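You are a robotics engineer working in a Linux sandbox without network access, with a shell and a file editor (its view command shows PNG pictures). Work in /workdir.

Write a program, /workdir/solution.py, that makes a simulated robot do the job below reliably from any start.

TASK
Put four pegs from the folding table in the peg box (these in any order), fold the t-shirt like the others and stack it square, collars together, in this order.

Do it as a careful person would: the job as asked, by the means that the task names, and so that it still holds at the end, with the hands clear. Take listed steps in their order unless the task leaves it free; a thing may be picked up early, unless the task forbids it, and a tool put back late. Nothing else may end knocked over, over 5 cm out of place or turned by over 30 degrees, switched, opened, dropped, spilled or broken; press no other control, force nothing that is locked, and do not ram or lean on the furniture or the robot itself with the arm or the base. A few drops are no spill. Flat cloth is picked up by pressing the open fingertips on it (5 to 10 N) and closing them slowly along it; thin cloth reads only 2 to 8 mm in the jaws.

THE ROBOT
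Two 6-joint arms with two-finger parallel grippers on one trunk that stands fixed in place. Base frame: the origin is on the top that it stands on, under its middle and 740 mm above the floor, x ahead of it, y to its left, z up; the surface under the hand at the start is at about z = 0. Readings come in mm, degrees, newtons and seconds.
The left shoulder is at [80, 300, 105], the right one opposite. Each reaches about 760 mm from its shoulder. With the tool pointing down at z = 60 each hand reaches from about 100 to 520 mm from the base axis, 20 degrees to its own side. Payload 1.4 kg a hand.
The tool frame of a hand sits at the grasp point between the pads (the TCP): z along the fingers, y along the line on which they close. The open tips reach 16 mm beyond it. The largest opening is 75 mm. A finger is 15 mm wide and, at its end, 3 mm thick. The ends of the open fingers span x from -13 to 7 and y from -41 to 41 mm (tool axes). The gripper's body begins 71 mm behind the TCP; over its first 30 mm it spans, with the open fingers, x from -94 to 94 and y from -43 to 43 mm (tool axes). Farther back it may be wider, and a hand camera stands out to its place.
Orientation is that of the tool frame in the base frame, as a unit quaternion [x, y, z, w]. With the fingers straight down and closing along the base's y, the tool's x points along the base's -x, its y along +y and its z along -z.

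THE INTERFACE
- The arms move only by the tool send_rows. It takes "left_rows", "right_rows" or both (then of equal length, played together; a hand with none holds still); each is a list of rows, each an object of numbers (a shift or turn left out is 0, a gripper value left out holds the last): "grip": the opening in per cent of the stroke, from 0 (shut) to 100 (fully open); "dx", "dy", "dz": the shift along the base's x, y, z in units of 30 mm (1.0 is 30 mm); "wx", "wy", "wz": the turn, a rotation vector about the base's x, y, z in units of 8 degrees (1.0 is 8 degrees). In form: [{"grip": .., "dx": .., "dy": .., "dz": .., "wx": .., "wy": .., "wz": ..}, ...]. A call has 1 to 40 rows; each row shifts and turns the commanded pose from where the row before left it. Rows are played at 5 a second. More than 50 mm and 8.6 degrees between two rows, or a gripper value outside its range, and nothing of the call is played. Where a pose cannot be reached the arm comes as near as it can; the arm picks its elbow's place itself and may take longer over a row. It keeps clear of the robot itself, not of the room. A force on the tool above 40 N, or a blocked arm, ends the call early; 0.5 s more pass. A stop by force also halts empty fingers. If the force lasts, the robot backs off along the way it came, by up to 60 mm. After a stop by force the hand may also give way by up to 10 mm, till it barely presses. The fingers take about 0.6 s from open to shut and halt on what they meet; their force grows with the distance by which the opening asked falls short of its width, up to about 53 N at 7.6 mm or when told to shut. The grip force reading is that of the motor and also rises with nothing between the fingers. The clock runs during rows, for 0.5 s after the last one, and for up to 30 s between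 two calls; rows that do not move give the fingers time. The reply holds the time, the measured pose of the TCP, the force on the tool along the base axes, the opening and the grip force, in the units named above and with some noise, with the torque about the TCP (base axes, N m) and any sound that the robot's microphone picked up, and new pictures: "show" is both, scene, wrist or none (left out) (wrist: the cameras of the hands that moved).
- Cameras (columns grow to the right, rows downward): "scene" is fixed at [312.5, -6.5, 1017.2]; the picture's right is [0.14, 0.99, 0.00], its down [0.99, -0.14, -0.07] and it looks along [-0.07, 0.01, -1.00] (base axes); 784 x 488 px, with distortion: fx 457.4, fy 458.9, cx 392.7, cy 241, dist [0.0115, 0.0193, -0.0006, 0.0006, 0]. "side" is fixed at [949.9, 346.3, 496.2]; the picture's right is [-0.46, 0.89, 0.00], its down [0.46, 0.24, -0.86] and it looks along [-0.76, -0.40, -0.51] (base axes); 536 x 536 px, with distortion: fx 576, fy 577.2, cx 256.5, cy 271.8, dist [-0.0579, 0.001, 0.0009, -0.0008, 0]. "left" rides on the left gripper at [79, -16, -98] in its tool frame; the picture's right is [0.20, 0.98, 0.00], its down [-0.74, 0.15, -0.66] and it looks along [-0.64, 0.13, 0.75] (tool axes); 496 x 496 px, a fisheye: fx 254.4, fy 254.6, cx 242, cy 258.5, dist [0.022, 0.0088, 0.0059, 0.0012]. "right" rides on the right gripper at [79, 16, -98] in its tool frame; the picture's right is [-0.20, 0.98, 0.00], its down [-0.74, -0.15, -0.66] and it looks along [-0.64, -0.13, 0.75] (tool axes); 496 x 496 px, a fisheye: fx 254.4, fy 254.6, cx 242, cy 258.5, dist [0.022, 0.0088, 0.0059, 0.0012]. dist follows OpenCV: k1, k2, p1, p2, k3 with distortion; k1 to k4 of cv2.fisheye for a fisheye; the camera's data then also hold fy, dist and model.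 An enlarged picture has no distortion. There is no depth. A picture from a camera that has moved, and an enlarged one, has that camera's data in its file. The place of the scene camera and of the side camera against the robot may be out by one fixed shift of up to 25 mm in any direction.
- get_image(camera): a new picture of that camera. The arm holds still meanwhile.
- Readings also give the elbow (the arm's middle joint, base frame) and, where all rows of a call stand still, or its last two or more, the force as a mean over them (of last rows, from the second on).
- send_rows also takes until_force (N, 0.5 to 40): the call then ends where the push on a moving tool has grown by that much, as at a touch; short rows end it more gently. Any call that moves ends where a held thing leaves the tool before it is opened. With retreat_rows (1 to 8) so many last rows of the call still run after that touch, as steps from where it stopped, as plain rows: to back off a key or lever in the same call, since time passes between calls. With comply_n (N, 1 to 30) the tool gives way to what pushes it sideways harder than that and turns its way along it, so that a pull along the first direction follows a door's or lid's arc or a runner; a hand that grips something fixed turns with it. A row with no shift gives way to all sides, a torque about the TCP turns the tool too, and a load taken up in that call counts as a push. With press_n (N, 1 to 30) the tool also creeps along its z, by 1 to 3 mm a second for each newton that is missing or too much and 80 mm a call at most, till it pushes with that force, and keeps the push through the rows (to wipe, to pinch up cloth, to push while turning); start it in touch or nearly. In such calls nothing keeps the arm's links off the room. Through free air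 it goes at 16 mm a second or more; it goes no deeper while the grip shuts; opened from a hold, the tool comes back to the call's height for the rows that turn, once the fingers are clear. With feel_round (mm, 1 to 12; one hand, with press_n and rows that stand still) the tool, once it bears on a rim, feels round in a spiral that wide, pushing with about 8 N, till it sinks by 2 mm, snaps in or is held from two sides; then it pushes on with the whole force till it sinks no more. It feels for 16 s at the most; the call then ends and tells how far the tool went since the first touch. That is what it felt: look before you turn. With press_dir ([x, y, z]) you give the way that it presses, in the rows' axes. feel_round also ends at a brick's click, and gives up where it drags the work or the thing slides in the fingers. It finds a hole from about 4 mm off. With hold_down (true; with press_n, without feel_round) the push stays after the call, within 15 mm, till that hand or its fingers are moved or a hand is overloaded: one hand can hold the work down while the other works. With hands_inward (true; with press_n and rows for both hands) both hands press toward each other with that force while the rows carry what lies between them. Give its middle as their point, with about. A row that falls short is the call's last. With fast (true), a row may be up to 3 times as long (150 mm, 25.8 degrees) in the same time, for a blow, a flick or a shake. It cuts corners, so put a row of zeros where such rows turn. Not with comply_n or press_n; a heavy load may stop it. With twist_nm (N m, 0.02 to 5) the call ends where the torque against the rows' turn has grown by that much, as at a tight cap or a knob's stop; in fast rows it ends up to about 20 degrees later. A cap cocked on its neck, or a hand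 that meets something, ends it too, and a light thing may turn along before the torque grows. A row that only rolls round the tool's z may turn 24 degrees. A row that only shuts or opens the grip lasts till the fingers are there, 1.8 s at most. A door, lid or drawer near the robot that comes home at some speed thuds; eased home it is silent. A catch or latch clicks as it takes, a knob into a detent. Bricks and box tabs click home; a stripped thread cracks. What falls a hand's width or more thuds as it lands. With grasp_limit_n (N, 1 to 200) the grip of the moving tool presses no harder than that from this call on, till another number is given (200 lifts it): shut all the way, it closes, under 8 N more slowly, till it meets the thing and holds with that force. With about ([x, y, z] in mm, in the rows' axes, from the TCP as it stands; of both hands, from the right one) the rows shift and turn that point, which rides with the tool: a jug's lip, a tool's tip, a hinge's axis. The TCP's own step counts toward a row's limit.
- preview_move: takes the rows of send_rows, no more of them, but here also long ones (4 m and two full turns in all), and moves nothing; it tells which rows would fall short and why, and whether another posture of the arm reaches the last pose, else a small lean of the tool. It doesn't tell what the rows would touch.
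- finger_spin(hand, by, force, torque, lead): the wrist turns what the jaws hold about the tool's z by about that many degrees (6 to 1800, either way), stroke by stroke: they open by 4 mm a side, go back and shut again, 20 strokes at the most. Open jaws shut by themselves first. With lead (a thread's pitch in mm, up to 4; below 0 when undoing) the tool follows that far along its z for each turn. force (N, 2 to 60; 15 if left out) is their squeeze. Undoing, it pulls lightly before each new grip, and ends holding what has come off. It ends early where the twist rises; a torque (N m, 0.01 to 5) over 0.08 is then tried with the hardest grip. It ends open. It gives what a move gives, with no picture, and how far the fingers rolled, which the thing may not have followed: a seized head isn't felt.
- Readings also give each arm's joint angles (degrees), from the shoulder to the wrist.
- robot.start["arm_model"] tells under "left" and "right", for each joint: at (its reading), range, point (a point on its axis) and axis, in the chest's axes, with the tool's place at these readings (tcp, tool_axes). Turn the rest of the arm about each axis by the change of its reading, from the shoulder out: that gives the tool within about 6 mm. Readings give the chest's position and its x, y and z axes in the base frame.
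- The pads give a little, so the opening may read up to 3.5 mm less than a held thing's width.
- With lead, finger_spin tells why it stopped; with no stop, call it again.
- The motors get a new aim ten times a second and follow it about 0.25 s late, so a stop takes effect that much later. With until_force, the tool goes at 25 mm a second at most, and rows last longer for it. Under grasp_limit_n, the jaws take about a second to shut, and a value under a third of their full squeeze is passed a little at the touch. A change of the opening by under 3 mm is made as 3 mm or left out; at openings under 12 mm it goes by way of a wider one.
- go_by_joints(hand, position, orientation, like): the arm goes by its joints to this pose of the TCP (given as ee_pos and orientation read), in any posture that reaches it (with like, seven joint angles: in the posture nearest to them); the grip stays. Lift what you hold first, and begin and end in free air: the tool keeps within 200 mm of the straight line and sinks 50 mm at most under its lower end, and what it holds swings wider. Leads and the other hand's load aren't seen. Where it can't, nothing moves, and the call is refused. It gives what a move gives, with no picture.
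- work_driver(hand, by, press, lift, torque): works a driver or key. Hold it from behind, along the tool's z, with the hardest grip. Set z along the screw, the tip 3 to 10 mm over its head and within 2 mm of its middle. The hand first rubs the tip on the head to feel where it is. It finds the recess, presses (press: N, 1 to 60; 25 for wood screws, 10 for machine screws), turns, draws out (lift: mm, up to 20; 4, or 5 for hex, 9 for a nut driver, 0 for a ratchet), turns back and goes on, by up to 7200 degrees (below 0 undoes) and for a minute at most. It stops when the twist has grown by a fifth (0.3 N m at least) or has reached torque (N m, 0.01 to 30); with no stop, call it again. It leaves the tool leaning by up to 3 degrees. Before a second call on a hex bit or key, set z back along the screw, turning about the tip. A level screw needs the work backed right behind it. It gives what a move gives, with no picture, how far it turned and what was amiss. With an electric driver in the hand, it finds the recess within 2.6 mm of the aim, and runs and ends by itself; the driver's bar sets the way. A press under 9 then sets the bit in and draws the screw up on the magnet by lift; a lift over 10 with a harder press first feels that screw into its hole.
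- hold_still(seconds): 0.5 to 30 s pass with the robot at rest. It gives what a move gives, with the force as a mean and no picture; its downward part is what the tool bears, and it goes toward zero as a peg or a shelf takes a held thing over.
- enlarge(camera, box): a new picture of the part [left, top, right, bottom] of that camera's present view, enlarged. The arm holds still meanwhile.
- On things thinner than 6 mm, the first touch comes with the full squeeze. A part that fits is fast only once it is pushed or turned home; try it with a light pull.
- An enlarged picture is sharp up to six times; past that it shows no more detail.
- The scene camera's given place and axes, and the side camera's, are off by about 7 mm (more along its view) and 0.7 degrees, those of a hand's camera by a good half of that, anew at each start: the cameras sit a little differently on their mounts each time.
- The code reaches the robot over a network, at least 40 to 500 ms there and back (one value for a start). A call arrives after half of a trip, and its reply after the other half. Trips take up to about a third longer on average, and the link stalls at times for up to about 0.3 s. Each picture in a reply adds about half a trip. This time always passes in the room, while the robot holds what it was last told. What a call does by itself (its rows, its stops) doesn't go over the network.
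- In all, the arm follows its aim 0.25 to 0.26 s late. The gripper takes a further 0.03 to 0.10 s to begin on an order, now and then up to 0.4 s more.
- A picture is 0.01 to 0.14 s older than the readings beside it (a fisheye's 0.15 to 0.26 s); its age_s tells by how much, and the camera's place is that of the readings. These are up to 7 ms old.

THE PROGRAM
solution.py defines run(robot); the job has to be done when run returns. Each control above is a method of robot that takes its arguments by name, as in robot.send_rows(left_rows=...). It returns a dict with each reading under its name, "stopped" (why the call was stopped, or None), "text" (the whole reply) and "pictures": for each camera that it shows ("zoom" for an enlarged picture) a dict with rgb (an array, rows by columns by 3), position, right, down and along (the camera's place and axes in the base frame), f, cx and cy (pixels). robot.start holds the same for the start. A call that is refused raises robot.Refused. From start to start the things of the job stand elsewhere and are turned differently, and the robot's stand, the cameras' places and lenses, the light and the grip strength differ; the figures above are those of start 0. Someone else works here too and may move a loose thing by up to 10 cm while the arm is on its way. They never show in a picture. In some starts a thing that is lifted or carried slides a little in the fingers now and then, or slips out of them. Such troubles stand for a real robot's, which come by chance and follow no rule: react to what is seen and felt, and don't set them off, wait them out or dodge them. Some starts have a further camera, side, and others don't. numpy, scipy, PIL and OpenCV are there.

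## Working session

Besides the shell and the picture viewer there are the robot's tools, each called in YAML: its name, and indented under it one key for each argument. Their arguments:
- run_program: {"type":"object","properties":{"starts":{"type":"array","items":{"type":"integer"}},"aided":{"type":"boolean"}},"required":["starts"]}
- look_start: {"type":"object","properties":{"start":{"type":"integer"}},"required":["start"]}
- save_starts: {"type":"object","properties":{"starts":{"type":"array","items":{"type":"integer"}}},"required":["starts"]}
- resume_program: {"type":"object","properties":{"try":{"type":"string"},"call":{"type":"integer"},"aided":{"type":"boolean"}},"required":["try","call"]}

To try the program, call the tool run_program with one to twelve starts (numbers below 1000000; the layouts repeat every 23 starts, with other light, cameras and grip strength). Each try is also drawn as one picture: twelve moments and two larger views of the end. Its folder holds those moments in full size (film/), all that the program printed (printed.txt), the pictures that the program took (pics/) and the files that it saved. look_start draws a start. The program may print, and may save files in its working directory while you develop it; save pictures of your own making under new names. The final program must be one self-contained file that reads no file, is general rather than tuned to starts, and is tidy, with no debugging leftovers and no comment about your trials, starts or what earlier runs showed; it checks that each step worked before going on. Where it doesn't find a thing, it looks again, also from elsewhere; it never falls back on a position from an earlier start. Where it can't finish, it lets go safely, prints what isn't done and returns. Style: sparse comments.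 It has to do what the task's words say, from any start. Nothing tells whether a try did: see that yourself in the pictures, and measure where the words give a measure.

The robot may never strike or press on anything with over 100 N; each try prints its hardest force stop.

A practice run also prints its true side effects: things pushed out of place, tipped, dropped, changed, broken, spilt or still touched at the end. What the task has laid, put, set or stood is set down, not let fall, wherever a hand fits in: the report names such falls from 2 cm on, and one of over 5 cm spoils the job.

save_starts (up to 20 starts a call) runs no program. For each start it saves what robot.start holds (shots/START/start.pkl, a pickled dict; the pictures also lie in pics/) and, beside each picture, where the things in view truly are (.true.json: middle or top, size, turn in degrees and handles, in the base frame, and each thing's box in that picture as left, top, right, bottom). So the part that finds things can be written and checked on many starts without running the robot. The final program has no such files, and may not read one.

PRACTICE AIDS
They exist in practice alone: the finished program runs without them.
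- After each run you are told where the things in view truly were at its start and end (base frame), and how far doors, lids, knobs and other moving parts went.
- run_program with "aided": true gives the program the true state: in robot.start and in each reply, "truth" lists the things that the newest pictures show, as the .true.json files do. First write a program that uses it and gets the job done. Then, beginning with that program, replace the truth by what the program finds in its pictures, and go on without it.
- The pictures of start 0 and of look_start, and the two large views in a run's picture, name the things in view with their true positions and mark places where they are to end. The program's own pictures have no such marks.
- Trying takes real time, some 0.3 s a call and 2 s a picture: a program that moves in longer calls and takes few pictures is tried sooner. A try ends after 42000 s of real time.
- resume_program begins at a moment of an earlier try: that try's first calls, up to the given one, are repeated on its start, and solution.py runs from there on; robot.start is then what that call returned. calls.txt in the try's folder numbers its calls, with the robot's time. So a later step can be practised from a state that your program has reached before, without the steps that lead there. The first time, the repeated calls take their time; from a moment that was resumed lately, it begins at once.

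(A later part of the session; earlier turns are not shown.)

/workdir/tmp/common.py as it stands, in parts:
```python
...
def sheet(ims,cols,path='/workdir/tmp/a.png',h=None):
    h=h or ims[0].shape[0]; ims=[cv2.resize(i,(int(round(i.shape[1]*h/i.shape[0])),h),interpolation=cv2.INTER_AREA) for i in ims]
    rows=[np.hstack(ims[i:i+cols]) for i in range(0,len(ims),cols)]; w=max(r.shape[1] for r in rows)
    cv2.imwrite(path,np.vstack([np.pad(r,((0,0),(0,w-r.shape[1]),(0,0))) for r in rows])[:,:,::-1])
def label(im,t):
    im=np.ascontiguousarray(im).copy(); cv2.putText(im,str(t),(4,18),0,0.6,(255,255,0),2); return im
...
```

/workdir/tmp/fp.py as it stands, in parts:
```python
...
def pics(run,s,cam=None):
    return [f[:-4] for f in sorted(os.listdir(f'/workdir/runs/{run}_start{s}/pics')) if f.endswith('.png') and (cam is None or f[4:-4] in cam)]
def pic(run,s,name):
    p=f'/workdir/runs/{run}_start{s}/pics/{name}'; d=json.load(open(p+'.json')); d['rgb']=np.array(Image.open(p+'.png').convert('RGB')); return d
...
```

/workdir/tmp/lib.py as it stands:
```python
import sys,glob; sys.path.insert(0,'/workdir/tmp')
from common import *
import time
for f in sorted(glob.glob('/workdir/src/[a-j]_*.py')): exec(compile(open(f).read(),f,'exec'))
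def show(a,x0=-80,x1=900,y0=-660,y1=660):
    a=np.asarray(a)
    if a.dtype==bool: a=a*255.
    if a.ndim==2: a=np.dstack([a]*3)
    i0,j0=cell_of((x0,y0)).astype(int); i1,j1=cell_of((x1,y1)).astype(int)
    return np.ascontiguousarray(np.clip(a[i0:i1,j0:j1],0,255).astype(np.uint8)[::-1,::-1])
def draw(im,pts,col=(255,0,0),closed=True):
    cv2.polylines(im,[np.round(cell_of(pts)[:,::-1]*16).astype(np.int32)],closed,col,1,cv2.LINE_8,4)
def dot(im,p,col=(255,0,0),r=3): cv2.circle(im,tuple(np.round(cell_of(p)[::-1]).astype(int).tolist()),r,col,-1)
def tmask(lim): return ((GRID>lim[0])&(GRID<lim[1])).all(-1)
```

```bash
cd /workdir; cat src/e_pegs.py src/j_stack.py src/z_run.py
```

```text
SURVEY_POSES = ((230, 100, -50), (420, 130, 30), (330, 240, -10), (330, -110, -100), (490, 110, -85), (210, -50, -45),
                (300, 40, -70), (380, 200, -60), (260, 160, -100))
PEG_SLOTS = ((0, 20, 0, 7), (0, -20, 0, 7), (17, 0, 48, 23), (-17, 0, 48, 23))
SEARCH_SPOTS = ((300, -200), (300, 200), (500, 0), (200, 0), (500, -350), (500, 350), (250, -450), (680, -100))


class Bench:
    """The table as the robot knows it: calibration, the pile, and the work with pegs and box."""

    def __init__(self, rig):
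        self.rig = rig
        self.limits = self.table = None
        self.pile = None
        self.box = self.box_home = None
        self.missed_walls = []

    def look(self, region=None):
        self.rig.park()
        return self.rig.scene_view(region)

    def headroom(self, hand, w, opening):
        """How far the gripper stays off the box and the pile."""
        points, gaps = np.vstack([self.rig.arms[hand].shell(w), fingertips(w, opening)]), []
        for centre, yaw, length, width, top in ((*self.box, *BOX), (*self.pile, PILE_TOP)):
            beside = np.abs((points[:, :2] - centre) @ rot_z(yaw)[:2, :2]) - (length / 2, width / 2)
            gaps.append(np.c_[beside, points[:, 2] - top].max(1).min())
        return min(gaps)

    def ground(self, p):
        """The height of what lies under the cloth at p."""
        return PILE_TOP + 6 if (np.abs(Frame(*self.pile[:2]).of(p)) < np.array(self.pile[2:]) / 2 - 4).all() else 0.0

    def survey(self):
        """Relates both arms to the scene camera by the wood grain, then measures the pile."""
        rig = self.rig
        scene = self.look()
        self.mark_table([scene])
        reference, known = scene.grain()
        shots, glances = [], []
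        for hand in HANDS:
            matched = 0
            for i, (x, y, yaw) in enumerate(SURVEY_POSES):
                if i >= 6 and matched >= 5:
                    break
                rig.travel({hand: waypoint((x, y * SIDE[hand]), 160, yaw * SIDE[hand])}, opening=0, rest=1)
                glances.append((hand, rig.reading(hand), rig.wrist_view(hand)))
                match = match_grain(glances[-1][2], reference, known & self.table)
                note('grain', hand, i, match and len(match[1][0]))  # dev
                if match:
                    shots.append((*glances[-1], match[1]))
                    matched += 1
            rig.park()
        rig.scene_error = calibrate(scene, shots, rig.arms, rig.homes)
        note('calibration', rig.scene_error, rig.arms['left'].errors, rig.arms['right'].errors)  # dev
        for hand in HANDS:
            rig.sync(hand, rig.sent[hand])
        views = [scene.moved(rig.scene_error)] + [view.on_arm(rig.arms[h], *reading) for h, reading, view in glances]
        self.mark_table(views)
        reference, known = views[0].grain()
        rig.grain = reference, known & self.table
        self.measure_pile(views)

    def mark_table(self, views):
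        self.limits = find_table(views)
        self.table = ((GRID > self.limits[0]) & (GRID < self.limits[1])).all(-1)
        if self.limits[1, 0] < 800:
            self.rig.arms['left'].fence = self.limits[1] - (165, 0)
        note('table', self.limits.ravel())  # dev

    def measure_pile(self, views):
        masks = [pile_mask(view, self.table)[0] for view in views]
        spots = [GRID[m].mean(0) for m in sorted(masks, key=lambda m: abs(m.sum() - 10000))[:2] if m.sum() > 400]
        for spot in spots + [np.array(s, float) for s in SEARCH_SPOTS]:
            for radius in (150, 180, 210):
                view = self.rig.peek(spot, radius)
                if view is None:
                    break
                pile = find_pile(view, self.table)
                note('pile', spot, pile)  # dev
                if pile and dist(pile[0], spot) < 45 and 150 < pile[3] < pile[2] < 300:
                    self.pile = pile
                    return
                mask = pile_mask(view, self.table)[0]
                if mask.sum() < 1500:
                    break
                spot = GRID[mask].mean(0)
        raise Failed('the pile of folded shirts was not found')

    def search(self, finder):
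        """What a finder makes of the scene picture or, failing that, of wrist pictures round the table."""
        found = finder(self.look())
        for spot in SEARCH_SPOTS:
            if found or not sample(self.table, np.array([spot], float))[0]:
                continue
            view = self.rig.peek(np.array(spot, float), 170)
            found = view and finder(view)
        return found

    def locate_box(self):
        box = self.search(lambda view: find_box(view, self.table))
        if not box:
            raise Failed('the peg box was not found')
        return box

    def loose_pegs(self, view, box):
        taken = grown(filled(rectangle(*box, *BOX[:2])), 4) | ~grown(self.table, -20) | (GRID[..., 0] < 0) | filled(rectangle((0, 0), 0, 150, 150))
        for arm in self.rig.arms.values():
            taken |= filled(rectangle(arm.base + (0, 130 * arm.side), 0, 130, 380))
        if self.pile:
            taken |= grown(filled(rectangle(*self.pile)), 12)
        return [peg for peg in find_pegs(view, self.table) if sample(taken, peg[0][None])[0] < 0.5]

    def stow_pegs(self):
        stowed, tries, box = 0, [], None
        for _ in range(14):
            view = self.look()
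            box = find_box(view, self.table, box) or self.locate_box()
            pegs = self.loose_pegs(view, box)
            note('pegs', stowed, box, pegs)  # dev
            if stowed >= 4 and all(sum(dist(p[0], t) < 20 for t in tries) > 1 for p in pegs):
                return
            pegs = pegs or self.search(lambda v: self.loose_pegs(v, box))
            if not pegs:
                if stowed < 4:
                    print(f'Only {stowed} pegs were seen going into the box, but no other is left on the table.')
                return
            peg = min(pegs, key=lambda p: dist(p[0], box[0]) + 500 * sum(dist(p[0], t) < 20 for t in tries))
            earlier = sum(dist(peg[0], t) < 20 for t in tries)
            tries.append(peg[0])
            stowed += self.stow(peg, box, PEG_SLOTS[min(stowed, 3)], view, earlier)
        if stowed < 4:
            raise Failed(f'only {stowed} of the four pegs are in the box')

    def grips(self, hand, p, closing, opening, height, tilts=(0,)):
        """(cost, waypoint) of the ways to stand the fingertips at a height over p, closing along a heading."""
        arm, found = self.rig.arms[hand], []
        for yaw, lean, tilt in itertools.product(arm.yaws(p, closing), range(-36, 37, 6), tilts):
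            w = waypoint(p, 0, yaw, lean * way(yaw) + tilt * way(yaw + 90))
            w[2] = height + tip_drop(w, opening)
            if arm.margin(w) > 4 and arm.margin(raised(w, w[2] + 25)) > 2:
                found.append((abs(lean) + 2.5 * abs(tilt) + 0.03 * abs(yaw - arm.radial(p)) + 0.01 * arm.span(p), w))
        return sorted(found, key=lambda option: option[0])

    def carried(self, hand, pick, start, goal, rise):
        """Waypoints that bring a thing, held at pick, from the pose start to the pose goal or its half turn."""
        arm, found = self.rig.arms[hand], []
        for turn in wrap(goal[1] - start[1], 180) + np.array([0, -180, 180]):
            w = raised(moved(pick, start, (goal[0], start[1] + turn)), pick[2] + rise)
            if abs(w[3] - arm.radial(w)) < 114 and arm.margin(w) > 4:
                found.append(w)
        return found

    def plan_peg(self, peg, goals, skip):
        """Hand, pick and place for the first of the goals that the arms can serve."""
        refused, asked = set(), 0
        for (goal, rise), shift in itertools.product(goals, (0, 24, -24)):
            picks = [(cost, hand, pick) for hand in HANDS for cost, pick in
                     self.grips(hand, peg[0] + shift * way(peg[1]), peg[1] + 90, 36, 2, (0, 7, -7, 14, -14))]
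            options = [(cost + 0.02 * abs(place[3] - pick[3]), hand, pick, place) for cost, hand, pick in picks
                       if (hand, *pick) not in refused for place in self.carried(hand, pick, peg, goal, rise)]
            options.sort(key=lambda option: option[0])
            for _, hand, pick, place in options[2 * skip:][:10]:
                inward = pick - np.r_[9 * unit(pick[:2] - self.rig.arms[hand].base), 4, 0, 0, 0]
                path = [raised(pick, 90), inward, pick, raised(pick, 90), raised(place, 90), place]
                if self.rig.can_follow({hand: path}):
                    return hand, pick, place, goal
                asked += 1
                if asked == 60:
                    return None
                if not self.rig.can_follow({hand: path[:3]}):
                    refused.add((hand, *pick))
        return None

    def stow(self, peg, box, slot, view, skip):
        """Brings a peg into the box, or to a free spot that both hands reach. Returns whether it is in the box."""
        rig = self.rig

        def seat(box):
            return box[0] + rot_z(box[1])[:2, :2] @ slot[:2], box[1] + slot[2]

        _, red, _, seen = tints(view, 0.0, self.table)
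        taken = ~seen | (np.abs(red) > 0.2)
        for centre, yaw in find_pegs(view, self.table):
            taken |= filled(rectangle(centre, yaw, 90, 30))
        room = ndimage.distance_transform_edt(~grown(grown(taken, -3), 3)) * CELL
        free = GRID.reshape(-1, 2)[np.argmax(np.minimum(room, 90) - 0.15 * np.linalg.norm(GRID - (280, 0), axis=-1))]
        goals = [(seat(box), slot[3])] + [((free, yaw), 1) for yaw in (0, 60, 120)]
        plan = self.plan_peg(peg, goals, skip) or self.plan_peg(peg, goals, 0)
        note('plan', plan)  # dev
        if plan is None:
            return False
        hand, pick, place, goal = plan
        to_box = goal is goals[0][0]
        rig.travel({hand: raised(pick, 85)}, opening=38, rest=1)
        others = [p[0] for p in find_pegs(view, self.table) if dist(p[0], peg[0]) > 5]
        close = [p[0] - peg[0] for p in find_pegs(rig.wrist_view(hand), self.table)
                 if dist(p[0], peg[0]) < 130 and all(dist(p[0], other) > 20 for other in others)]
        note('hover', close)  # dev
        if close and min(map(np.linalg.norm, close)) > 14 and not skip:
            return False
        rig.move({hand: raised(pick, 45)}, speed=150)
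        rig.move({hand: raised(pick, pick[2] - 7)}, speed=45, rest=1)
        note('touch', rig.pos(hand) - pick[:3])  # dev
        if rig.pos(hand)[2] > pick[2] + 9:
            rig.move({hand: raised(pick, 85)})
            return False
        rig.move({hand: raised(pick, rig.pos(hand)[2] + 1)}, speed=45)
        rig.jaws(hand, 0)
        if not 8 < rig.width(hand) < 24:
            rig.jaws(hand, 38)
            return False
        heap = grown(shirt_mask(view, self.table, 50.0), 60)
        way_over = np.array(rig.arms[hand].route(pick, place, 0))[:, :2]
        height = 145 if sample(heap, np.linspace(way_over[:-1], way_over[1:], 6)).any() else 85
        rig.move({hand: rig.arms[hand].route(pick, place, height) + [raised(place, 85)]}, rest=1)
        if to_box and rig.width(hand) > 8:
            now = find_box(rig.wrist_view(hand), self.table, box)
            note('box', now and (now[0] - box[0], wrap(now[1] - box[1], 180)))  # dev
            if now and (dist(now[0], box[0]) > 9 or abs(wrap(now[1] - box[1], 180)) > 8):
                box = self.locate_box()
                options = self.carried(hand, pick, peg, seat(box), slot[3])
                to_box = bool(options)
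                place = options[0] if options else raised(pick, pick[2] + 1)
                rig.travel({hand: raised(place, 85)}, rest=1)
        if rig.width(hand) < 8:
            return False
        rig.move({hand: raised(place, 62)}, speed=120)
        rig.move({hand: place}, speed=50, rest=1)
        held, height = rig.width(hand), rig.pos(hand)[2]
        note('place', held, height - place[2])  # dev
        if height > place[2] + 6:
            bearing = rig.last[hand + '_ft_force'][2] > 4
            rig.move({hand: raised(place, height if bearing else place[2] - 5)}, speed=50)
        rig.jaws(hand, held + 7)
        rig.move({hand: rig.here(hand, 80)}, speed=150)
        return to_box and held > 8

    def plan_drag(self, stations):
        """Hand and waypoints that drag the box by a wall through poses (centre, yaw)."""
        box, options = self.box, []
        for hand, side in itertools.product(HANDS, (0, 90, 180, 270)):
            arm = self.rig.arms[hand]
            wall = box[0] + way(box[1] + side) * (BOX[side % 180 // 90] / 2 - 4)
            if wall[0] < min(70, box[0][0] + 30):
                continue
            for cost, pick in self.grips(hand, wall, box[1] + side, 8, 24, (0, 6, -6)):
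                path = [pick] + [moved(pick, box, station) for station in stations]
                if all(arm.margin(w) > 4 and abs(w[3] - arm.radial(w)) < 114 for w in path):
                    room = arm.room(arm.sweep([raised(pick, 95)] + path + [raised(path[-1], 95)]))
                    misses = sum(dist(wall, spot) < 30 for spot in self.missed_walls)
                    options.append((cost + 10 * (side % 180 > 0) + 4 * max(0, 6 - room) + 40 * misses, hand, path))
        options.sort(key=lambda option: option[0])
        for _, hand, path in options[:20]:
            if self.rig.can_follow({hand: [raised(path[0], 95)] + path + [raised(path[-1], 95)]}):
                return hand, path, stations[-1]
        return None

    def drag_box(self, hand, path, goal):
        rig, supposed = self.rig, self.box
        rig.travel({hand: raised(path[0], 95)}, opening=32, rest=1)
        if not self.box_stands(hand):
            return
        wall = rig.arms[hand].within(moved(path[0], supposed, self.box))
        if dist(rig.aim[hand][:2], wall[:2]) > 40:
            rig.travel({hand: raised(wall, 95)})
        for offset in (0, 10, -10):
            pick = rig.arms[hand].within(wall + np.r_[offset * unit(wall[:2] - self.box[0]), 0, 0, 0, 0])
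            rig.move({hand: [raised(pick, 72), pick]}, speed=70, rest=1)
            if rig.pos(hand)[2] > pick[2] + 7:
                rig.move({hand: raised(pick, pick[2] - 7)}, speed=40, rest=1)
            note('wall', offset, rig.pos(hand) - pick[:3])  # dev
            if rig.pos(hand)[2] < pick[2] + 10:
                rig.jaws(hand, 0, grasp_limit_n=25)
                if 2 < rig.width(hand) < 15 and rig.move({hand: path[1:]}, speed=130, rest=1):
                    self.box = goal
                rig.jaws(hand, 22, grasp_limit_n=200)
                break
            rig.move({hand: raised(pick, 72)})
        if self.box is not goal:
            self.missed_walls.append(wall[:2])
        rig.move({hand: rig.here(hand, 95)}, speed=150, rest=1)
        self.box_stands(hand)

    def box_stands(self, hand):
        """Measures the box from a hand, and after a surprise from elsewhere. Returns whether it stands where it was thought to."""
        supposed = self.box

        def finder(view):
            return find_box(view, self.table, supposed)

        def expected(box):
            return box and dist(box[0], supposed[0]) < 15 and abs(box[1] - supposed[1]) < 10

        seen = finder(self.rig.wrist_view(hand))
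        self.box = seen if expected(seen) else self.search(finder) or seen or supposed
        note('box', seen, self.box)  # dev
        return expected(self.box)

    def slide_box(self, goal):
        """Brings the box to a pose; near the trunk it goes straight in and out."""
        for _ in range(6):
            centre, yaw = self.box
            note('slide', self.box, goal)  # dev
            if dist(centre, goal[0]) < 18 and abs(yaw - goal[1]) < 10:
                return
            leave = enter = []
            if dist(centre, goal[0]) > 45:
                leave = [(np.array([190.0, centre[1]]), yaw)] if centre[0] < 170 else []
                enter = [(goal[0] + (140, 0), goal[1])] if goal[0][0] < 100 else []
            halfway = np.array([280.0, (centre[1] + goal[0][1]) / 2]), (yaw + goal[1]) / 2
            plan = self.plan_drag(leave + enter + [goal]) or self.plan_drag(leave + [halfway]) or leave and self.plan_drag(leave)
            if not plan:
                return
            self.drag_box(*plan)

    def clear_box(self):
        """Slides the box beside the trunk, to make room for the shirt."""
        self.box = self.box_home = self.locate_box()
        x = max(self.limits[0, 0], -45) + BOX[0] / 2 + 6
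        for side in math.copysign(1, self.box[0][1]) * np.array([1, -1]):
            self.slide_box((np.array([x, 124 * side]), self.box[1] - wrap(self.box[1], 180)))
            if self.box[0][0] < 70:
                return
        raise Failed('the peg box could not be moved out of the way')

    def restore_box(self):
        if self.box_home:
            self.slide_box(self.box_home)
            if dist(self.box[0], self.box_home[0]) > 40 or abs(self.box[1] - self.box_home[1]) > 25:
                raise Failed('the peg box is not back in its place')


class Stacker(Folder):
    """Brings the folded shirt onto the pile."""

    def __init__(self, bench):
        super().__init__(bench)
        self.pile = Pile(bench)

    def clear_space(self):
        """Pushes the pile aside where it leaves too little room to spread the shirt."""
        pile = self.pile
        pile.locate()
        pile.home = pile.rest = pile.frame
        options = []
        for shift in (0, 50, 75, 100, 125):
            centre = pile.home.origin + (0, math.copysign(shift, pile.home.origin[1]))
            if shift == 0 or pile.room(np.array(complex(*centre)), np.array(pile.home.head)) > 12:
                options.append((self.choose_frame((centre, *self.bench.pile[1:]))[0] + 120 * (shift > 0) + shift, shift, centre))
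        _, shift, centre = min(options)
        if shift:
            pile.rest = Frame(centre, pile.home.head)
            pile.note_cloth(grown(self.see(20.0), 4))
            pile.slide_to(pile.rest)
            pile.rest = pile.frame
        self.frame = self.laid = self.choose_frame(self.bench.pile)[1]

    def set_down(self, hand):
        """With the pile in the working space, the shirt is left as a heap next to the trunk."""
        if self.pile.lies_at(self.pile.rest):
            return super().set_down(hand)
        here = self.rig.aim[hand]
        self.rig.move({hand: [raised(here, max(here[2], 130)), self.over(hand, (here[:2] + self.frame(100, 0)) / 2, 450),
                              self.over(hand, self.frame(100, 0), 520), self.over(hand, self.frame(100, 0), 70)]}, 260)
        self.let_go([hand])

    def station(self, hand, w, source, frame, z):
        """The waypoint that has a hand's fingertips, which pinched at w, at a height when the packet has moved from source to frame."""
        arm = self.rig.arms[hand]
        fit = arm.within(raised(moved(w, (source.origin, source.head), (frame.origin, frame.head)), z + 8))
        return arm.within(raised(fit - np.r_[10 * attitude(fit)[:2, 2], 0, 0, 0, 0], z + tip_drop(fit, 4)))

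    def transfer(self, mask, packet, base):
        """Draws the packet by its fold up a ramp, so that it hardly drags on the pile, and lays it down about its collar end."""
        pile, long = Frame(self.pile.frame.origin, self.pile.frame.head - 2), np.clip(packet.size[0], 226, 244)
        source = Frame(packet.frame(packet.size[0] / 2, 0), packet.frame.head)
        goal = Frame(pile(long / 2 + 12, 0), pile.head)
        start, aside = goal.of(source.origin)
        ramp = [(radius * way(slope) + (-long, PILE_TOP + 8)) for radius, slope in (
            (43, 120), (100, 58), (long - 38, 42), (long - 32, 26), (long - 20, 12), (long, 0.5))]
        ramp = [(start - 0.2 * base, base + 38)] + [point for point in ramp[:2] if point[0] > start] + ramp[2:]
        shares = np.r_[np.interp([s for s, _ in ramp[:-4]], (start, max(ramp[-4][0] - 25, start + 1)), (1, 0)), 0, 0, 0, 0]
        stations = [(Frame(goal(s, share * aside), goal.head + share * (source.head - goal.head)), z) for (s, z), share in zip(ramp, shares)]

        def creep(w):
            return 14 * closing_way(w, -source.axes[0])

        def course(hand, w):
            held = w + np.r_[creep(w) + 15 * attitude(w)[:2, 2], 0, 0, 0, 0]
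            return [self.station(hand, held, source, *station) for station in stations]

        paths = self.choose(self.end_pinches(mask, packet.frame, 0, 16, 60, base), course)
        if paths is None:
            self.miss('the pile is out of reach')
        self.pinch(paths, {h: creep(path[1]) for h, path in paths.items()})
        self.carry({h: path[2:] for h, path in paths.items()}, [130] + [180] * (len(stations) - 2) + [130], rest=1)
        note('laid', {h: self.rig.pos(h) - p[-1][:3] for h, p in paths.items()})  # dev
        self.let_go(paths, dict.fromkeys(paths, 9 * goal.axes[0]))

    def misfit(self, packet):
        """How far the packet's edges lie from the pile's, at the worst corner."""
        corners = self.pile.frame.of(rectangle(packet.frame.origin, packet.frame.head, *packet.size))
        return np.abs(corners - rectangle(np.zeros(2), 0, self.pile.length, self.pile.width)).max()

    def see_stacked(self):
        """The shirt's mask and rectangle on the pile, whose place is corrected where it shows beyond the fold."""
        mask = self.see(PILE_TOP + 6, [self.pile.frame.origin])
        packet = Packet(mask, self.pile.frame.head)
        self.pile.follow(mask)
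        note('on pile', self.pile.frame, self.pile.frame.of(packet.frame.origin), packet.frame.head - self.pile.frame.head, self.untidiness(packet), self.misfit(packet))  # dev
        record(self, 'on pile', self.pile.frame.origin)  # dev
        return mask, packet

    def lay_on_pile(self, head):
        pile = self.pile

        def fetch():
            mask = self.see(8.0)
            self.transfer(mask, Packet(mask, head), 0.0)

        self.insist(fetch)
        for attempt in range(3):
            mask, packet = self.see_stacked()
            short = pile.length / 2 - pile.frame.of(packet.frame(packet.size[0] / 2, 0))[0]
            if attempt == 2 or short + max(packet.size[0] - pile.length, 0) / 2 < 19:
                break
            with contextlib.suppress(Missed):
                self.transfer(mask, packet, PILE_TOP)
        self.expect(max(self.untidiness(packet), self.misfit(packet) - 20) - 6, 'the t-shirt does not lie square on the pile')
        pile.load(mask)

    def make_room(self):
        """Takes a spoilt shirt off the pile and pushes the pile away, so that the shirt can be spread again."""
        pile = self.pile
        for _ in range(4):
            mask = self.see(20.0)
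            lying_on = grown(mask, -14) & filled(rectangle(pile.frame.origin, pile.frame.head, pile.length, pile.width))
            if lying_on.sum() < 20:
                break
            spot = min(GRID[lying_on], key=lambda p: dist(p, pile.frame.origin))
            for hand in sorted(HANDS, key=lambda h: self.rig.arms[h].span(spot)):
                paths = self.choose({hand: self.pinches(hand, spot, pile.frame.head, 0.1)})
                if paths:
                    with contextlib.suppress(Spoilt):
                        self.pinch(paths)
                        self.set_down(hand)
                    break
        pile.note_cloth(grown(mask, 4))
        pile.locate()
        pile.slide_to(pile.rest)
        pile.rest = pile.frame

    def stack(self):
        pile = self.pile
        self.clear_space()
        for _ in range(7):
            try:
                mask, head = self.fold()
                pile.note_cloth(grown(mask, 4))
                pile.locate()
                if pile.slide(functools.partial(pile.out_of_line, Packet(mask, head).frame)) > 50:
                    raise Failed('the pile could not be brought within reach')
                return self.lay_on_pile(head)
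            except (Spoilt, *MISREADINGS):
                note('SPOILT', repr(__import__('sys').exc_info()[1]))  # dev
                if not pile.lies_at(pile.rest):
                    self.make_room()
        raise Failed('the t-shirt could not be folded and stacked neatly')

    def inspect(self):
        _, packet = self.see_stacked()
        if max(self.untidiness(packet), self.misfit(packet) - 20) > 8:
            raise Failed('the t-shirt does not lie square on the pile')


def run(robot):
    rig = Rig(robot)
    bench = Bench(rig)
    undone = []

    def attempt(step, what):
        try:
            step()
            return True
        except (Failed, robot.Refused, *MISREADINGS) as trouble:
            note('FAILED', what, __import__('traceback').format_exc()[-700:])  # dev
            undone.append(f'{what} ({trouble})')
            with contextlib.suppress(robot.Refused):
                rig.put_down()
            return False

    if (attempt(bench.survey, 'pegs and t-shirt') and attempt(bench.stow_pegs, 'pegs and t-shirt')
            and attempt(bench.clear_box, 't-shirt')):
        stacker = Stacker(bench)
        stacked = attempt(stacker.stack, 't-shirt')
        if attempt(stacker.pile.go_home, 'putting the pile back') and stacked:
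            attempt(stacker.inspect, 't-shirt')
    attempt(bench.restore_box, 'putting the box back')
    attempt(rig.park, 'moving the hands clear')
    print('Not done: ' + '; '.join(undone) if undone else 'Done.')
```

```bash
cd /workdir; cat tmp/fp.py; cat tmp/v27b.py; ls runs | tail -30; ls runs/027*223*/ | head; sed -n 1,140p runs/027*223*/calls.txt | cut -c1-200 | sed -n 60,100p
```

```text
from lib import *
import json,os
from PIL import Image
def pics(run,s,cam=None):
    return [f[:-4] for f in sorted(os.listdir(f'/workdir/runs/{run}_start{s}/pics')) if f.endswith('.png') and (cam is None or f[4:-4] in cam)]
def pic(run,s,name):
    p=f'/workdir/runs/{run}_start{s}/pics/{name}'; d=json.load(open(p+'.json')); d['rgb']=np.array(Image.open(p+'.png').convert('RGB')); return d
def ftop(run,s,name,box=(60,660,-330,330),z=4,res=2.5):
    v=View(pic(run,s,name)); X,Y=np.meshgrid(np.arange(box[1],box[0],-res),np.arange(box[3],box[2],-res),indexing='ij')
    return label(cv2.remap(v.picture['rgb'],v.pixels(np.dstack([X,Y,X*0+z])).astype(np.float32),None,cv2.INTER_LINEAR),f'{s}:{name}')
from fp import *
import lib
lib.note=lambda *a:print('   ',[np.round(x,1) if isinstance(x,(np.ndarray,float)) else (np.round(x.origin),round(x.head,1)) if isinstance(x,Frame) else x for x in a])
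s=224; table=tmask(np.array([[-60,-450],[640,550.]]))
def M(n,z=4): return shirt_mask(View(pic('027',s,n)),table,z)
m=M('230_zoom',8); p=Packet(m,0); print(np.abs(p.size-(223,184)).max()-30,p.bulge-25,p.flare-15,p.size[1]-184-15)
m=M('322_zoom'); hem=register(m,Frame((130,-10),0),body_pattern()); print(flaws(m,hem),hem.origin,hem.head)
pattern=hem.of(outline(m))[::3]; m=M('342_zoom'); fit=register(m,hem,pattern[(pattern[:,0]>40)&(pattern[:,1]<50)])
off=edges(m,fit,(110,170,230,290,350))[0]-92+7; print(off,fit.origin,fit.head,fit.of(GRID[m])[:,1].max()-92-24)
ims=[ftop('027',s,n,(70,630,-230,230),6,1.15) for n in ('218_zoom','230_zoom','322_zoom','342_zoom')]
s=208
ims+=[ftop('027',s,n,(130,690,130,590),25,1.15) for n in ('042_left','132_left','250_left','261_left','272_left','283_left','338_left','393_left')]
sheet(ims,4)
025_start196
025_start199
025_start200
025_start201
025_start203
025_start204
026_start205
026_start206
026_start207
026_start210
026_start211
026_start212
026_start213
026_start214
026_start217
026_start220
026_start221
026_start225
027_start208
027_start209
027_start215
027_start216
027_start218
027_start219
027_start222
027_start223
027_start224
027_start226
027_start227
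027_start244
calls.txt
film
film.png
pics
printed.txt
solution.py
60 143.0 s send_rows
61 144.0 s send_rows
62 145.2 s send_rows
63 148.1 s send_rows
64 148.3 s get_image
65 149.7 s preview_move
66 153.7 s send_rows
67 154.0 s get_image
68 155.4 s send_rows
69 157.1 s send_rows
70 157.9 s send_rows
71 159.0 s send_rows
72 162.6 s send_rows
73 166.7 s send_rows
74 166.8 s get_image
75 168.3 s preview_move
76 172.6 s send_rows
77 172.9 s get_image
78 174.2 s send_rows
79 175.9 s send_rows
80 176.7 s send_rows
81 177.8 s send_rows
82 181.6 s send_rows
83 181.8 s get_image
84 183.2 s send_rows
85 184.7 s send_rows
86 185.8 s send_rows
87 186.8 s send_rows
88 190.6 s send_rows
89 190.7 s get_image
90 191.5 s get_image
91 195.8 s send_rows
92 196.0 s get_image
93 201.7 s send_rows
94 201.8 s get_image
95 208.2 s send_rows
96 211.7 s send_rows
97 211.9 s get_image
98 218.2 s send_rows
99 221.9 s send_rows
100 222.1 s get_image
```

```bash
cd /workdir; cat src/b_rig.py src/f_shirt.py
```

```text
SHORTFALL = re.compile(r'(left|right) hand out of reach.*?row (\d+).*?short by ([\d.]+) mm and ([\d.]+) degrees')


class Rig:
    """Plays paths of true waypoints as rows and keeps track of the commanded poses."""

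    def __init__(self, robot):
        self.robot = robot
        self.last = robot.start
        self.arms = {hand: Arm(hand) for hand in HANDS}
        self.aim, self.sent = {}, {}
        self.scene_error, self.grain = np.zeros(6), None
        self.homes = {hand: self.reading(hand) for hand in HANDS}
        for hand in HANDS:
            self.sync(hand)

    def call(self, name, **args):
        reply = getattr(self.robot, name)(**args)
        if 'left_ee_pos' in reply:
            self.last = reply
        return reply

    def reading(self, hand):
        return np.array(self.last[hand + '_ee_pos'], float), Rot.from_quat(self.last[hand + '_orientation']).as_matrix()

    def pos(self, hand):
        return self.arms[hand].true_pose(*self.reading(hand))[0]

    def width(self, hand):
        return float(self.last[hand + '_width'])

    def sync(self, hand, pose=None):
        self.sent[hand] = pose or self.reading(hand)
        self.aim[hand] = self.arms[hand].describe(*self.arms[hand].true_pose(*self.sent[hand]))

    def here(self, hand, z=None, shift=(0.0, 0.0)):
        w = self.aim[hand]
        return waypoint(w[:2] + shift, w[2] if z is None else z, w[3], w[4:])

    def track(self, paths, speeds):
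        """Cuts paths with equally many waypoints into rows; also tells the row at which each leg begins."""
        knots = {h: [self.aim[h]] + [self.arms[h].within(w) for w in np.atleast_2d(p)] for h, p in paths.items()}
        track = {h: [k[0]] for h, k in knots.items()}
        lead, begins = next(iter(paths)), []
        for i, speed in enumerate(np.broadcast_to(speeds, len(knots[lead]) - 1)):
            begins.append(len(track[lead]) - 1)
            limit = (135.0, 23.0) if speed > 230 else (47.0, 8.0)
            count = max(self.steps(k[i], k[i + 1], speed / 5, min(limit[1], max(8.0, speed / 22))) for k in knots.values())
            for j in range(1, count + 1):
                goal = {h: self.arms[h].within(k[i] + (k[i + 1] - k[i]) * j / count, 1.5) for h, k in knots.items()}
                parts = max(self.steps(track[h][-1], goal[h], *limit) for h in knots)
                for h in knots:
                    track[h] += list(np.linspace(track[h][-1], goal[h], parts + 1)[1:])
        return {h: t[1:] for h, t in track.items()}, begins

    @staticmethod
    def steps(a, b, length, angle):
        turn = max(np.linalg.norm(turn_between(attitude(a), attitude(b))), abs(b[3] - a[3]))
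        return max(1, math.ceil(max(dist(a[:3], b[:3]) / length, turn / angle)))

    def rows(self, hand, poses):
        rows = []
        for (p, R), (q, S) in zip([self.sent[hand]] + poses, poses):
            values = np.r_[(q - p) / 30, turn_between(R, S) / 8]
            rows.append(dict(zip(('dx', 'dy', 'dz', 'wx', 'wy', 'wz'), map(float, values))))
        return rows

    def move(self, paths, speed=230.0, opening=None, rest=0, **options):
        """Follows the paths; speed and opening (mm) may be given per leg. Returns whether all rows ran."""
        track, begins = self.track(paths, speed)
        orders = {row: w for row, w in zip(begins, opening if isinstance(opening, list) else [opening]) if w is not None}
        return self.play({h: t + t[-1:] * rest for h, t in track.items()}, orders, **options)

    def play(self, track, orders, **options):
        """Sends a track of waypoints, with openings at some of them. A few millimetres that the robot refuses are done without."""
        poses = {h: [self.arms[h].order(w) for w in t] for h, t in track.items()}
        rows = {h: self.rows(h, p) for h, p in poses.items()}
        for hand, (i, opening) in itertools.product(rows, orders.items()):
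            rows[hand][i]['grip'] = float(np.clip(opening / 0.75, 0, 100))
        sizes = np.array([[math.hypot(r['dx'], r['dy'], r['dz']) * 30 / 49.8, math.hypot(r['wx'], r['wy'], r['wz']) * 8 / 8.55]
                          for hand_rows in rows.values() for r in hand_rows])
        if sizes.max() > 1:
            options['fast'] = True
        played, count, forgone, lag = 0, len(sizes) // len(rows), 0, {hand: np.zeros(3) for hand in rows}
        while played < count:
            reply = self.call('send_rows', **{h + '_rows': r[played:played + 40] for h, r in rows.items()}, **options)
            shortfalls = SHORTFALL.findall(reply['text'])
            played = min(count, played + min((int(row) for _, row, _, _ in shortfalls), default=40))
            for hand, _, length, angle in shortfalls:
                lag[hand] += float(length) * unit([rows[hand][played - 1][axis] for axis in ('dx', 'dy', 'dz')])
                forgone += float(length) + 5 * float(angle)
            if reply.get('stopped') or forgone > 18 or reply['text'].count('out of reach') > len(shortfalls):
                for hand in rows:
                    self.sync(hand)
                return False
        for hand in rows:
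            self.aim[hand], self.sent[hand] = track[hand][-1], poses[hand][-1]
            if lag[hand].any():
                self.sync(hand, (self.sent[hand][0] - lag[hand], self.sent[hand][1]))
        return True

    def jaws(self, hand, opening, **options):
        return self.move({hand: self.here(hand)}, opening=opening, **options)

    def ways(self, goals, height=150.0, low=85.0):
        """(tight, legs) of plans for going to the goals, the best first: high or low, wide or drawn in, together or in turn."""
        routes = {hand: [] if hand in goals else [(0, None, self.arms[hand].sweep(self.aim[hand]))] for hand in HANDS}
        for drawn_in, z in itertools.product((False, True), (height, low)):
            for hand, goal in goals.items():
                arm = self.arms[hand]
                path = arm.route(self.aim[hand], goal, z, drawn_in) + [goal]
                swept = arm.sweep([self.aim[hand]] + path)
                routes[hand].append((40 * (z < height) + 30 * drawn_in + 4 * max(0, 6 - arm.room(swept)) ** 2, path, swept))
            found = []
            for both in itertools.product(*routes.values()):
                costs, paths, swept = (dict(zip(HANDS, values)) for values in zip(*both))
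                plans = [([{h: paths[h] for h in goals}], gaps_between(*swept.values()))]
                for one, other in itertools.permutations(goals, 2):
                    gaps = np.r_[gaps_between(swept[one], swept[other][0]), gaps_between(swept[one][-1], swept[other])]
                    plans.append(([{one: paths[one]}, {other: paths[other]}], gaps))
                found += [(np.sum(np.maximum(36 - gaps, 0) ** 2) + 40 * len(legs) + sum(costs.values()), gaps.min() < 55, legs)
                          for legs, gaps in plans]
            found.sort(key=lambda option: option[0])
            if found[0][0] < 100:
                break
        beginnings = {}
        for _, tight, legs in found:
            beginnings.setdefault(tuple(map(id, legs[0].values())), (tight, legs))
        return list(beginnings.values())

    def passable(self, legs):
        """Whether the robot lets the arms take these legs, one after the other, from where they are."""
        track = {hand: [] for leg in legs for hand in leg}
        for leg in legs:
            count = len(next(iter(leg.values())))
            for hand, path in track.items():
                path += list(leg.get(hand, (path[-1:] or [self.aim[hand]]) * count))
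        rows = {h + '_rows': self.rows(h, [self.arms[h].order(self.arms[h].within(w)) for w in t]) for h, t in track.items()}
        try:
            return 'fall short' not in self.call('preview_move', **rows)['text']
        except self.robot.Refused:
            return False

    def untangle(self):
        """Where the arms are close together, one of them takes the short step that parts them best. Returns whether one did."""
        spheres = {hand: self.arms[hand].spheres(self.arms[hand].within(self.aim[hand])) for hand in HANDS}
        crowded, steps = crowding(*spheres.values()), []
        if gaps_between(*spheres.values()) > 50:
            return False
        for hand, arm in self.arms.items():
            here = self.aim[hand]
            shifts = [(0, 0)] + [55 * way(arm.radial(here) + turn) for turn in range(0, 360, 45)]
            for shift, rise, spin, lean in itertools.product(shifts, (0, 50), (0, 25, -25), (1, 0.5)):
                w = arm.within(waypoint(here[:2] + shift, here[2] + rise, here[3] + spin, lean * here[4:]))
                swept = arm.sweep([here, w])[1:]
                if arm.room(swept) > min(0, arm.room(spheres[hand])):
                    steps.append((np.mean([crowding(balls, spheres[OTHER[hand]]) for balls in swept]), {hand: [w]}))
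        steps = [step for rating, step in sorted(steps, key=lambda option: option[0]) if rating < crowded]
        step = next((step for step in steps[:60:4] if self.passable([step])), None)
        note('untangle', gaps_between(*spheres.values()), step)  # dev
        if step:
            self.move(step, speed=150)
        return bool(step)

    def travel(self, goals, height=150.0, **options):
        """Goes over everything on the table to the goals."""
        attempt = 0
        for _ in range(12):
            plans = self.ways(goals, height, 85.0 if attempt < 2 else 65.0)
            legs = next((legs for tight, legs in plans[attempt // 3:][:10] if not (tight or attempt) or self.passable(legs)), None)
            if legs is None and self.untangle():
                continue
            if all(self.move(paths, speed=430, **options) for paths in legs or plans[attempt % len(plans)][1]):
                return True
            attempt += 1
            if attempt == 5:
                break
        return False

    def park(self, hands=HANDS):
        goals = {h: waypoint((112, 590 * SIDE[h]), 200, 80 * SIDE[h]) for h in hands}
        goals = {h: w for h, w in goals.items() if dist(self.aim[h][:3], w[:3]) > 25}
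        if goals:
            self.travel(goals, rest=1)
        for hand in goals:
            if dist(self.reading(hand)[0], self.sent[hand][0]) > 5:
                self.sync(hand)

    def put_down(self):
        """Lowers whatever a hand still holds, and lets go of it."""
        for hand in HANDS:
            self.sync(hand)
            if 0.4 < self.width(hand) < 20:
                self.move({hand: self.here(hand, 18)}, speed=100, until_force=12)
                self.move({hand: [self.here(hand), self.here(hand, 120)]}, speed=100, opening=[30, None])

    def can_follow(self, paths):
        """Whether the arms, with an idle one parked, take these waypoints without meeting the robot or the chair."""
        self.park([hand for hand in HANDS if hand not in paths])
        if any(self.arms[h].chair_room(self.arms[h].sweep(path)) < 0 for h, path in paths.items()):
            return False
        return self.passable(self.ways({h: path[0] for h, path in paths.items()})[0][1] + [paths])

    def scene_view(self, region=None):
        """A picture of the scene camera, enlarged to a region's corners where those are given."""
        picture = self.robot.start['pictures']['scene']
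        if region is not None:
            pixels = View(picture).moved(self.scene_error).pixels(np.c_[region, np.zeros(len(region))])
            size = np.array(picture['rgb'].shape[1::-1]) - 1
            box = np.r_[np.clip(pixels.min(0), 0, size - 80), np.clip(pixels.max(0), 80, size)]
            picture = self.call('enlarge', camera='scene', box=[int(v) for v in box])['pictures']['zoom']
        else:
            picture = self.call('get_image', camera='scene')['pictures']['scene']
        return View(picture).moved(self.scene_error)

    def wrist_view(self, hand):
        picture = self.call('get_image', camera=hand)['pictures'][hand]
        view = View(picture)
        view.hide_gripper(*self.reading(hand), self.width(hand))
        return view.on_arm(self.arms[hand], *self.reading(hand))

    def peek(self, point, radius, hands=HANDS):
        """A wrist picture of a round patch of the table, from as straight above as an arm can manage."""
        ring = np.array([at(point + radius * way(a), 20) for a in range(0, 360, 30)])
        options = []
        for hand in hands:
            arm, picture = self.arms[hand], self.robot.start['pictures'][hand]
            p, R = self.homes[hand]
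            lens = View(picture)
            lens.hide_gripper(p, R, 0)
            az = arm.radial(point)
            for back, z, roll in itertools.product(range(-120, 281, 50), (160, 230, 300), (0, 45, -45, 90, -90)):
                w = arm.fitted(waypoint(point - back * way(az), z, az + roll))
                if w is None or arm.span(point) - back < 210 or dist(w[:2], (0, 0)) < 200:
                    continue
                if arm.off_fence(w) < 260 and arm.chair_room(arm.sweep(w)) < 20:
                    continue
                turn = attitude(w) @ R.T
                view = View(picture, w[:3] + turn @ (lens.place - p), turn @ lens.axes)
                u, v = np.clip(view.pixels(ring), 0, len(lens.clear) - 1).astype(int).T
                missed = np.mean((lens.clear[v, u] == 0) | (np.minimum(u, v) < 8) | (np.maximum(u, v) > len(lens.clear) - 9))
                options.append((np.sum((ring - view.place) ** 2, 1).max() / view.place[2] ** 1.5 * (1 + 12 * missed), hand, w))
        if not options:
            return None
        _, hand, w = min(options, key=lambda option: option[0])
        self.park([OTHER[hand]])
        self.travel({hand: w}, opening=0, rest=1)
        return anchored(self.wrist_view(hand), *self.grain)


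HALF_SHIRT = np.array([(0, 155), (272, 160), (260, 203), (345, 243), (392, 160), (432, 55), (420, 30), (416, 0)], float)
SHIRT = np.vstack([HALF_SHIRT, HALF_SHIRT[-2::-1] * (1, -1)])
SHIRT_LENGTH = 432.0


class Frame:
    """Coordinates along a heading (s) and to the left of it (u)."""

    def __init__(self, origin, head):
        self.origin, self.head = np.array(origin, float), head
        self.axes = np.array([way(head), way(head + 90)])

    def __call__(self, *su):
        return self.origin + np.squeeze(su) @ self.axes

    def of(self, points):
        return (points - self.origin) @ self.axes.T


def cloth_in(view, table, z=4.0):
    """Where a view shows the shirt, where its white print, and where anything at all."""
    rgb, seen = view.plan(z)
    r, g, b = cv2.split(rgb)
    _, redness, blueness, _ = tints(view, z, table)
    tinged = seen & ((b > 1.2 * r) & (b > 1.05 * g) | (blueness - redness > 1.05) & (blueness > 0.5) & (b > 0.9 * r))
    backed = table & grown(view.backed_by(table, z), -8)
    blue = tinged & backed
    if blue.any():
        depth, bright, hue = (cv2.GaussianBlur(tint, (0, 0), 0.7) for tint in (np.log(b / r), np.log(g), blueness - redness))
        shade = np.median(bright[blue]) - bright
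        faint = seen & backed & (shade < 0.5) & (blueness > 0.4) & (hue > max(0.82, 0.72 * np.median(hue[blue])))
        alike = tinged & (shade < 0.3) & (depth > 0.75 * np.percentile(depth[blue], 35)) & (grown(table, 65) if z > PILE_TOP else table)
        blue |= alike & grown(grown(grown(blue | alike, -8), 68), -58)
        blue = ndimage.binary_propagation(blue, mask=blue | faint & grown(grown(faint & ~blue, -2), 6))
    blue = grown(grown(blue, -2), 2)
    bridged = 45 if z > PILE_TOP else 20
    within = ndimage.binary_fill_holes(grown(grown(blue, bridged), -bridged))
    white = grown(grown(seen & within & ~blue & (r < 1.5 * b) & (g > 1.1 * np.median(g[blue] if blue.any() else g)), -2), 2)
    return blue | white, white, seen


def shirt_mask(view, table, z=4.0):
    return ndimage.binary_fill_holes(largest(cloth_in(view, table, z)[0]))


def outline(mask, tolerance=0.0):
    contour = max(cv2.findContours(mask.astype(np.uint8), cv2.RETR_EXTERNAL, cv2.CHAIN_APPROX_NONE)[0], key=len)
    return place_of((cv2.approxPolyDP(contour, tolerance / CELL, True) if tolerance else contour)[:, 0, ::-1])


def depth_in(mask):
    """Distance from the mask's edge, negative outside."""
    inner, outer = (cv2.distanceTransform(m.astype(np.uint8), cv2.DIST_L2, 5) for m in (mask, ~mask))
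    return CELL * np.clip(np.where(mask, inner - 0.5, 0.5 - outer), -999, 999)


def along(corners, step=10.0):
    return np.vstack([np.linspace(a, b, max(2, int(dist(a, b) / step))) for a, b in zip(corners, corners[1:])])


def inward(mask, point):
    points = GRID[mask]
    return unit(points[np.linalg.norm(points - point, axis=1) < 45].mean(0) - point)


def loose_end(mask):
    """The tip of the lobe that sticks out most from a heap, and by how much it does."""
    rim = outline(largest(grown(grown(mask, -12), 12)))
    beyond = -sample(depth_in(grown(grown(mask, -30), 30)), rim)
    return rim[beyond.argmax()], beyond.max()


def farthest(mask, point):
    rim = outline(mask)
    return rim[np.argmax(np.linalg.norm(rim - point, axis=1))]


def find_hem(mask, head, tolerance):
    """Frame in the middle of the hem and the hem's corners, or None. Unless the whole body shows, it should head one way."""
    depth, found = depth_in(mask), []
    for left, right in itertools.permutations(outline(mask, 6), 2):
        half = dist(left, right) / 2
        hem = Frame((left + right) / 2, heading(left - right) - 90)
        if 120 < half < 170 and sample(depth, hem([(70, 0)] * 2))[0] > 40:
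            misfit = sample(depth, hem(along([(110, half), (0, half), (0, -half), (110, -half)])))
            odd = abs(wrap(hem.head - head)) > 40 and mask[filled(rectangle(hem(200, 0), hem.head, 360, 260))].mean() < 0.94
            found.append((np.sqrt(np.mean(misfit ** 2)) + 0.12 * abs(half - 153) + 4 * odd, hem, left, right))
    best = min(found, key=lambda option: option[0], default=None)
    note('hem', best and (best[0], best[1].origin, best[1].head, dist(*best[2:])))  # dev
    return best[1:] if best and best[0] < tolerance else None


def register(mask, frame, pattern):
    """The frame moved so that a pattern, given in it, fits the outline."""
    depth = depth_in(mask) - CELL / 2
    fit = optimize.least_squares(lambda x: sample(depth, Frame(frame.origin + x[:2] - 100, frame.head + (x[2] - 100) / 3)(pattern)),
                                 np.full(3, 100.0), diff_step=0.01, loss='soft_l1', f_scale=3).x - 100
    return Frame(frame.origin + fit[:2], frame.head + fit[2] / 3)


def body_pattern():
    """The sides and the neck of the spread shirt."""
    pattern = along(np.vstack([SHIRT[-1:], SHIRT]))
    s, u = pattern.T
    return pattern[(s > 60) & ((s < 250) | (np.abs(u) < 120))]


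def flaws(mask, hem):
    """How far the outline misses that of the spread shirt: at the body, at the sleeves and at the hem."""
    half = along(np.array([(45, 0), (45, 155), (250, 160), (385, 135), (432, 55), (416, 0)], float))
    depth, (s, u) = depth_in(mask), hem.of(outline(mask)).T
    body = max(-sample(depth, hem(np.vstack([half, half * (1, -1)]))).min(), -s.min(), s.max() - SHIRT_LENGTH)
    return np.array([body, -sample(depth, hem([(315, 190), (315, -190)])).min(), np.percentile(s[np.abs(u) < 130], 30)])


def edges(mask, frame, stations):
    """The left and the right edge across a frame at stations along it."""
    s, u = frame.of(GRID[mask]).T
    cuts = [u[np.abs(s - station) < 6] for station in stations]
    return np.array([(cut.max(), cut.min()) if len(cut) else (0, 0) for cut in cuts]).T


class Packet:
    """The rectangle that a folded shirt's outline follows, heading for the fold; how far anything sticks out of it, and out beside the fold."""

    def __init__(self, mask, head):
        centre, yaw, _, _ = measure_packet(mask)
        frame = Frame(centre, head + wrap(yaw - head, 90))
        for _ in range(2):
            s, u = frame.of(outline(mask)).T
            fold = (s > s.max() - 35) & (np.abs(u) < 60)
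            sides = [(side * u > 0) & (s > s.min() + 45) & (s < s.max() - 20) for side in (1, -1)]
            slants = [-np.polyfit(u[fold], s[fold], 1)[0]] + [np.polyfit(s[side], u[side], 1)[0] for side in sides]
            low = np.array([np.percentile(s[(s < 0) & (np.abs(u) < 70)], 15), np.percentile(u[sides[1]], 35)])
            high = np.array([np.median(s[fold]), np.percentile(u[sides[0]], 65)])
            frame = Frame(frame((low + high) / 2), frame.head + math.degrees(np.mean(slants)))
        self.frame, self.size = frame, high - low + CELL
        self.bulge = (np.abs(frame.of(outline(mask))) - self.size / 2).max()
        s, u = frame.of(outline(mask)).T
        self.flare = max((side * u).max() - (side * u)[s > s.max() - 40].max() for side in (1, -1))
        self.fill = (mask & filled(rectangle(frame.origin, frame.head, *self.size))).sum() * CELL ** 2 / self.size.prod()
        note('packet', frame, self.size, self.bulge, self.flare, self.fill, np.degrees(slants))  # dev
```

```bash
cd /workdir; cat runs/027_start223/printed.txt; cat > tmp/v28a.py <<'E'
from fp import *
s=223
print(pics('027',s)[:40])
names=[n for n in pics('027',s) if 74<=int(n[:3])<=100]
print(names)
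ims=[]
for n in names[:9]:
    im=pic('027',s,n)['rgb']; im=cv2.resize(im,(int(im.shape[1]*420/im.shape[0]),420)); 
    c=np.zeros((420,675,3),np.uint8); c[:,:im.shape[1]]=im[:,:675]
    ims.append(label(c,n))
sheet(ims,3)
E
python3 tmp/v28a.py; sed -n 1,20p runs/027_start223/calls.txt; grep -n "class Arm" -A140 src/a_kin.py | grep -n "def route" -A22
```

```text
Only 3 pegs were seen going into the box, but no other is left on the table.
Done.
['000_left', '000_right', '000_scene', '000_side', '002_scene', '004_left', '007_left', '010_left', '013_left', '016_left', '018_left', '022_right', '025_right', '028_right', '031_right', '033_right', '036_right', '039_right', '044_left', '046_scene', '049_right', '057_right', '064_scene', '067_right', '074_right', '081_scene', '084_left', '093_scene', '096_right', '103_right', '110_scene', '111_scene', '113_right', '116_right', '119_left', '123_right', '125_right', '129_left', '131_scene', '134_right']
['074_right', '081_scene', '084_left', '093_scene', '096_right']
1 3.0 s send_rows
2 3.1 s get_image
3 7.1 s send_rows
4 7.2 s get_image
5 12.9 s send_rows
6 13.1 s get_image
7 18.0 s send_rows
8 18.2 s get_image
9 23.8 s send_rows
10 23.9 s get_image
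11 28.9 s send_rows
12 29.0 s get_image
13 32.6 s send_rows
14 32.8 s get_image
15 39.3 s send_rows
16 43.0 s send_rows
17 43.2 s get_image
18 48.9 s send_rows
19 49.0 s get_image
20 53.9 s send_rows
```

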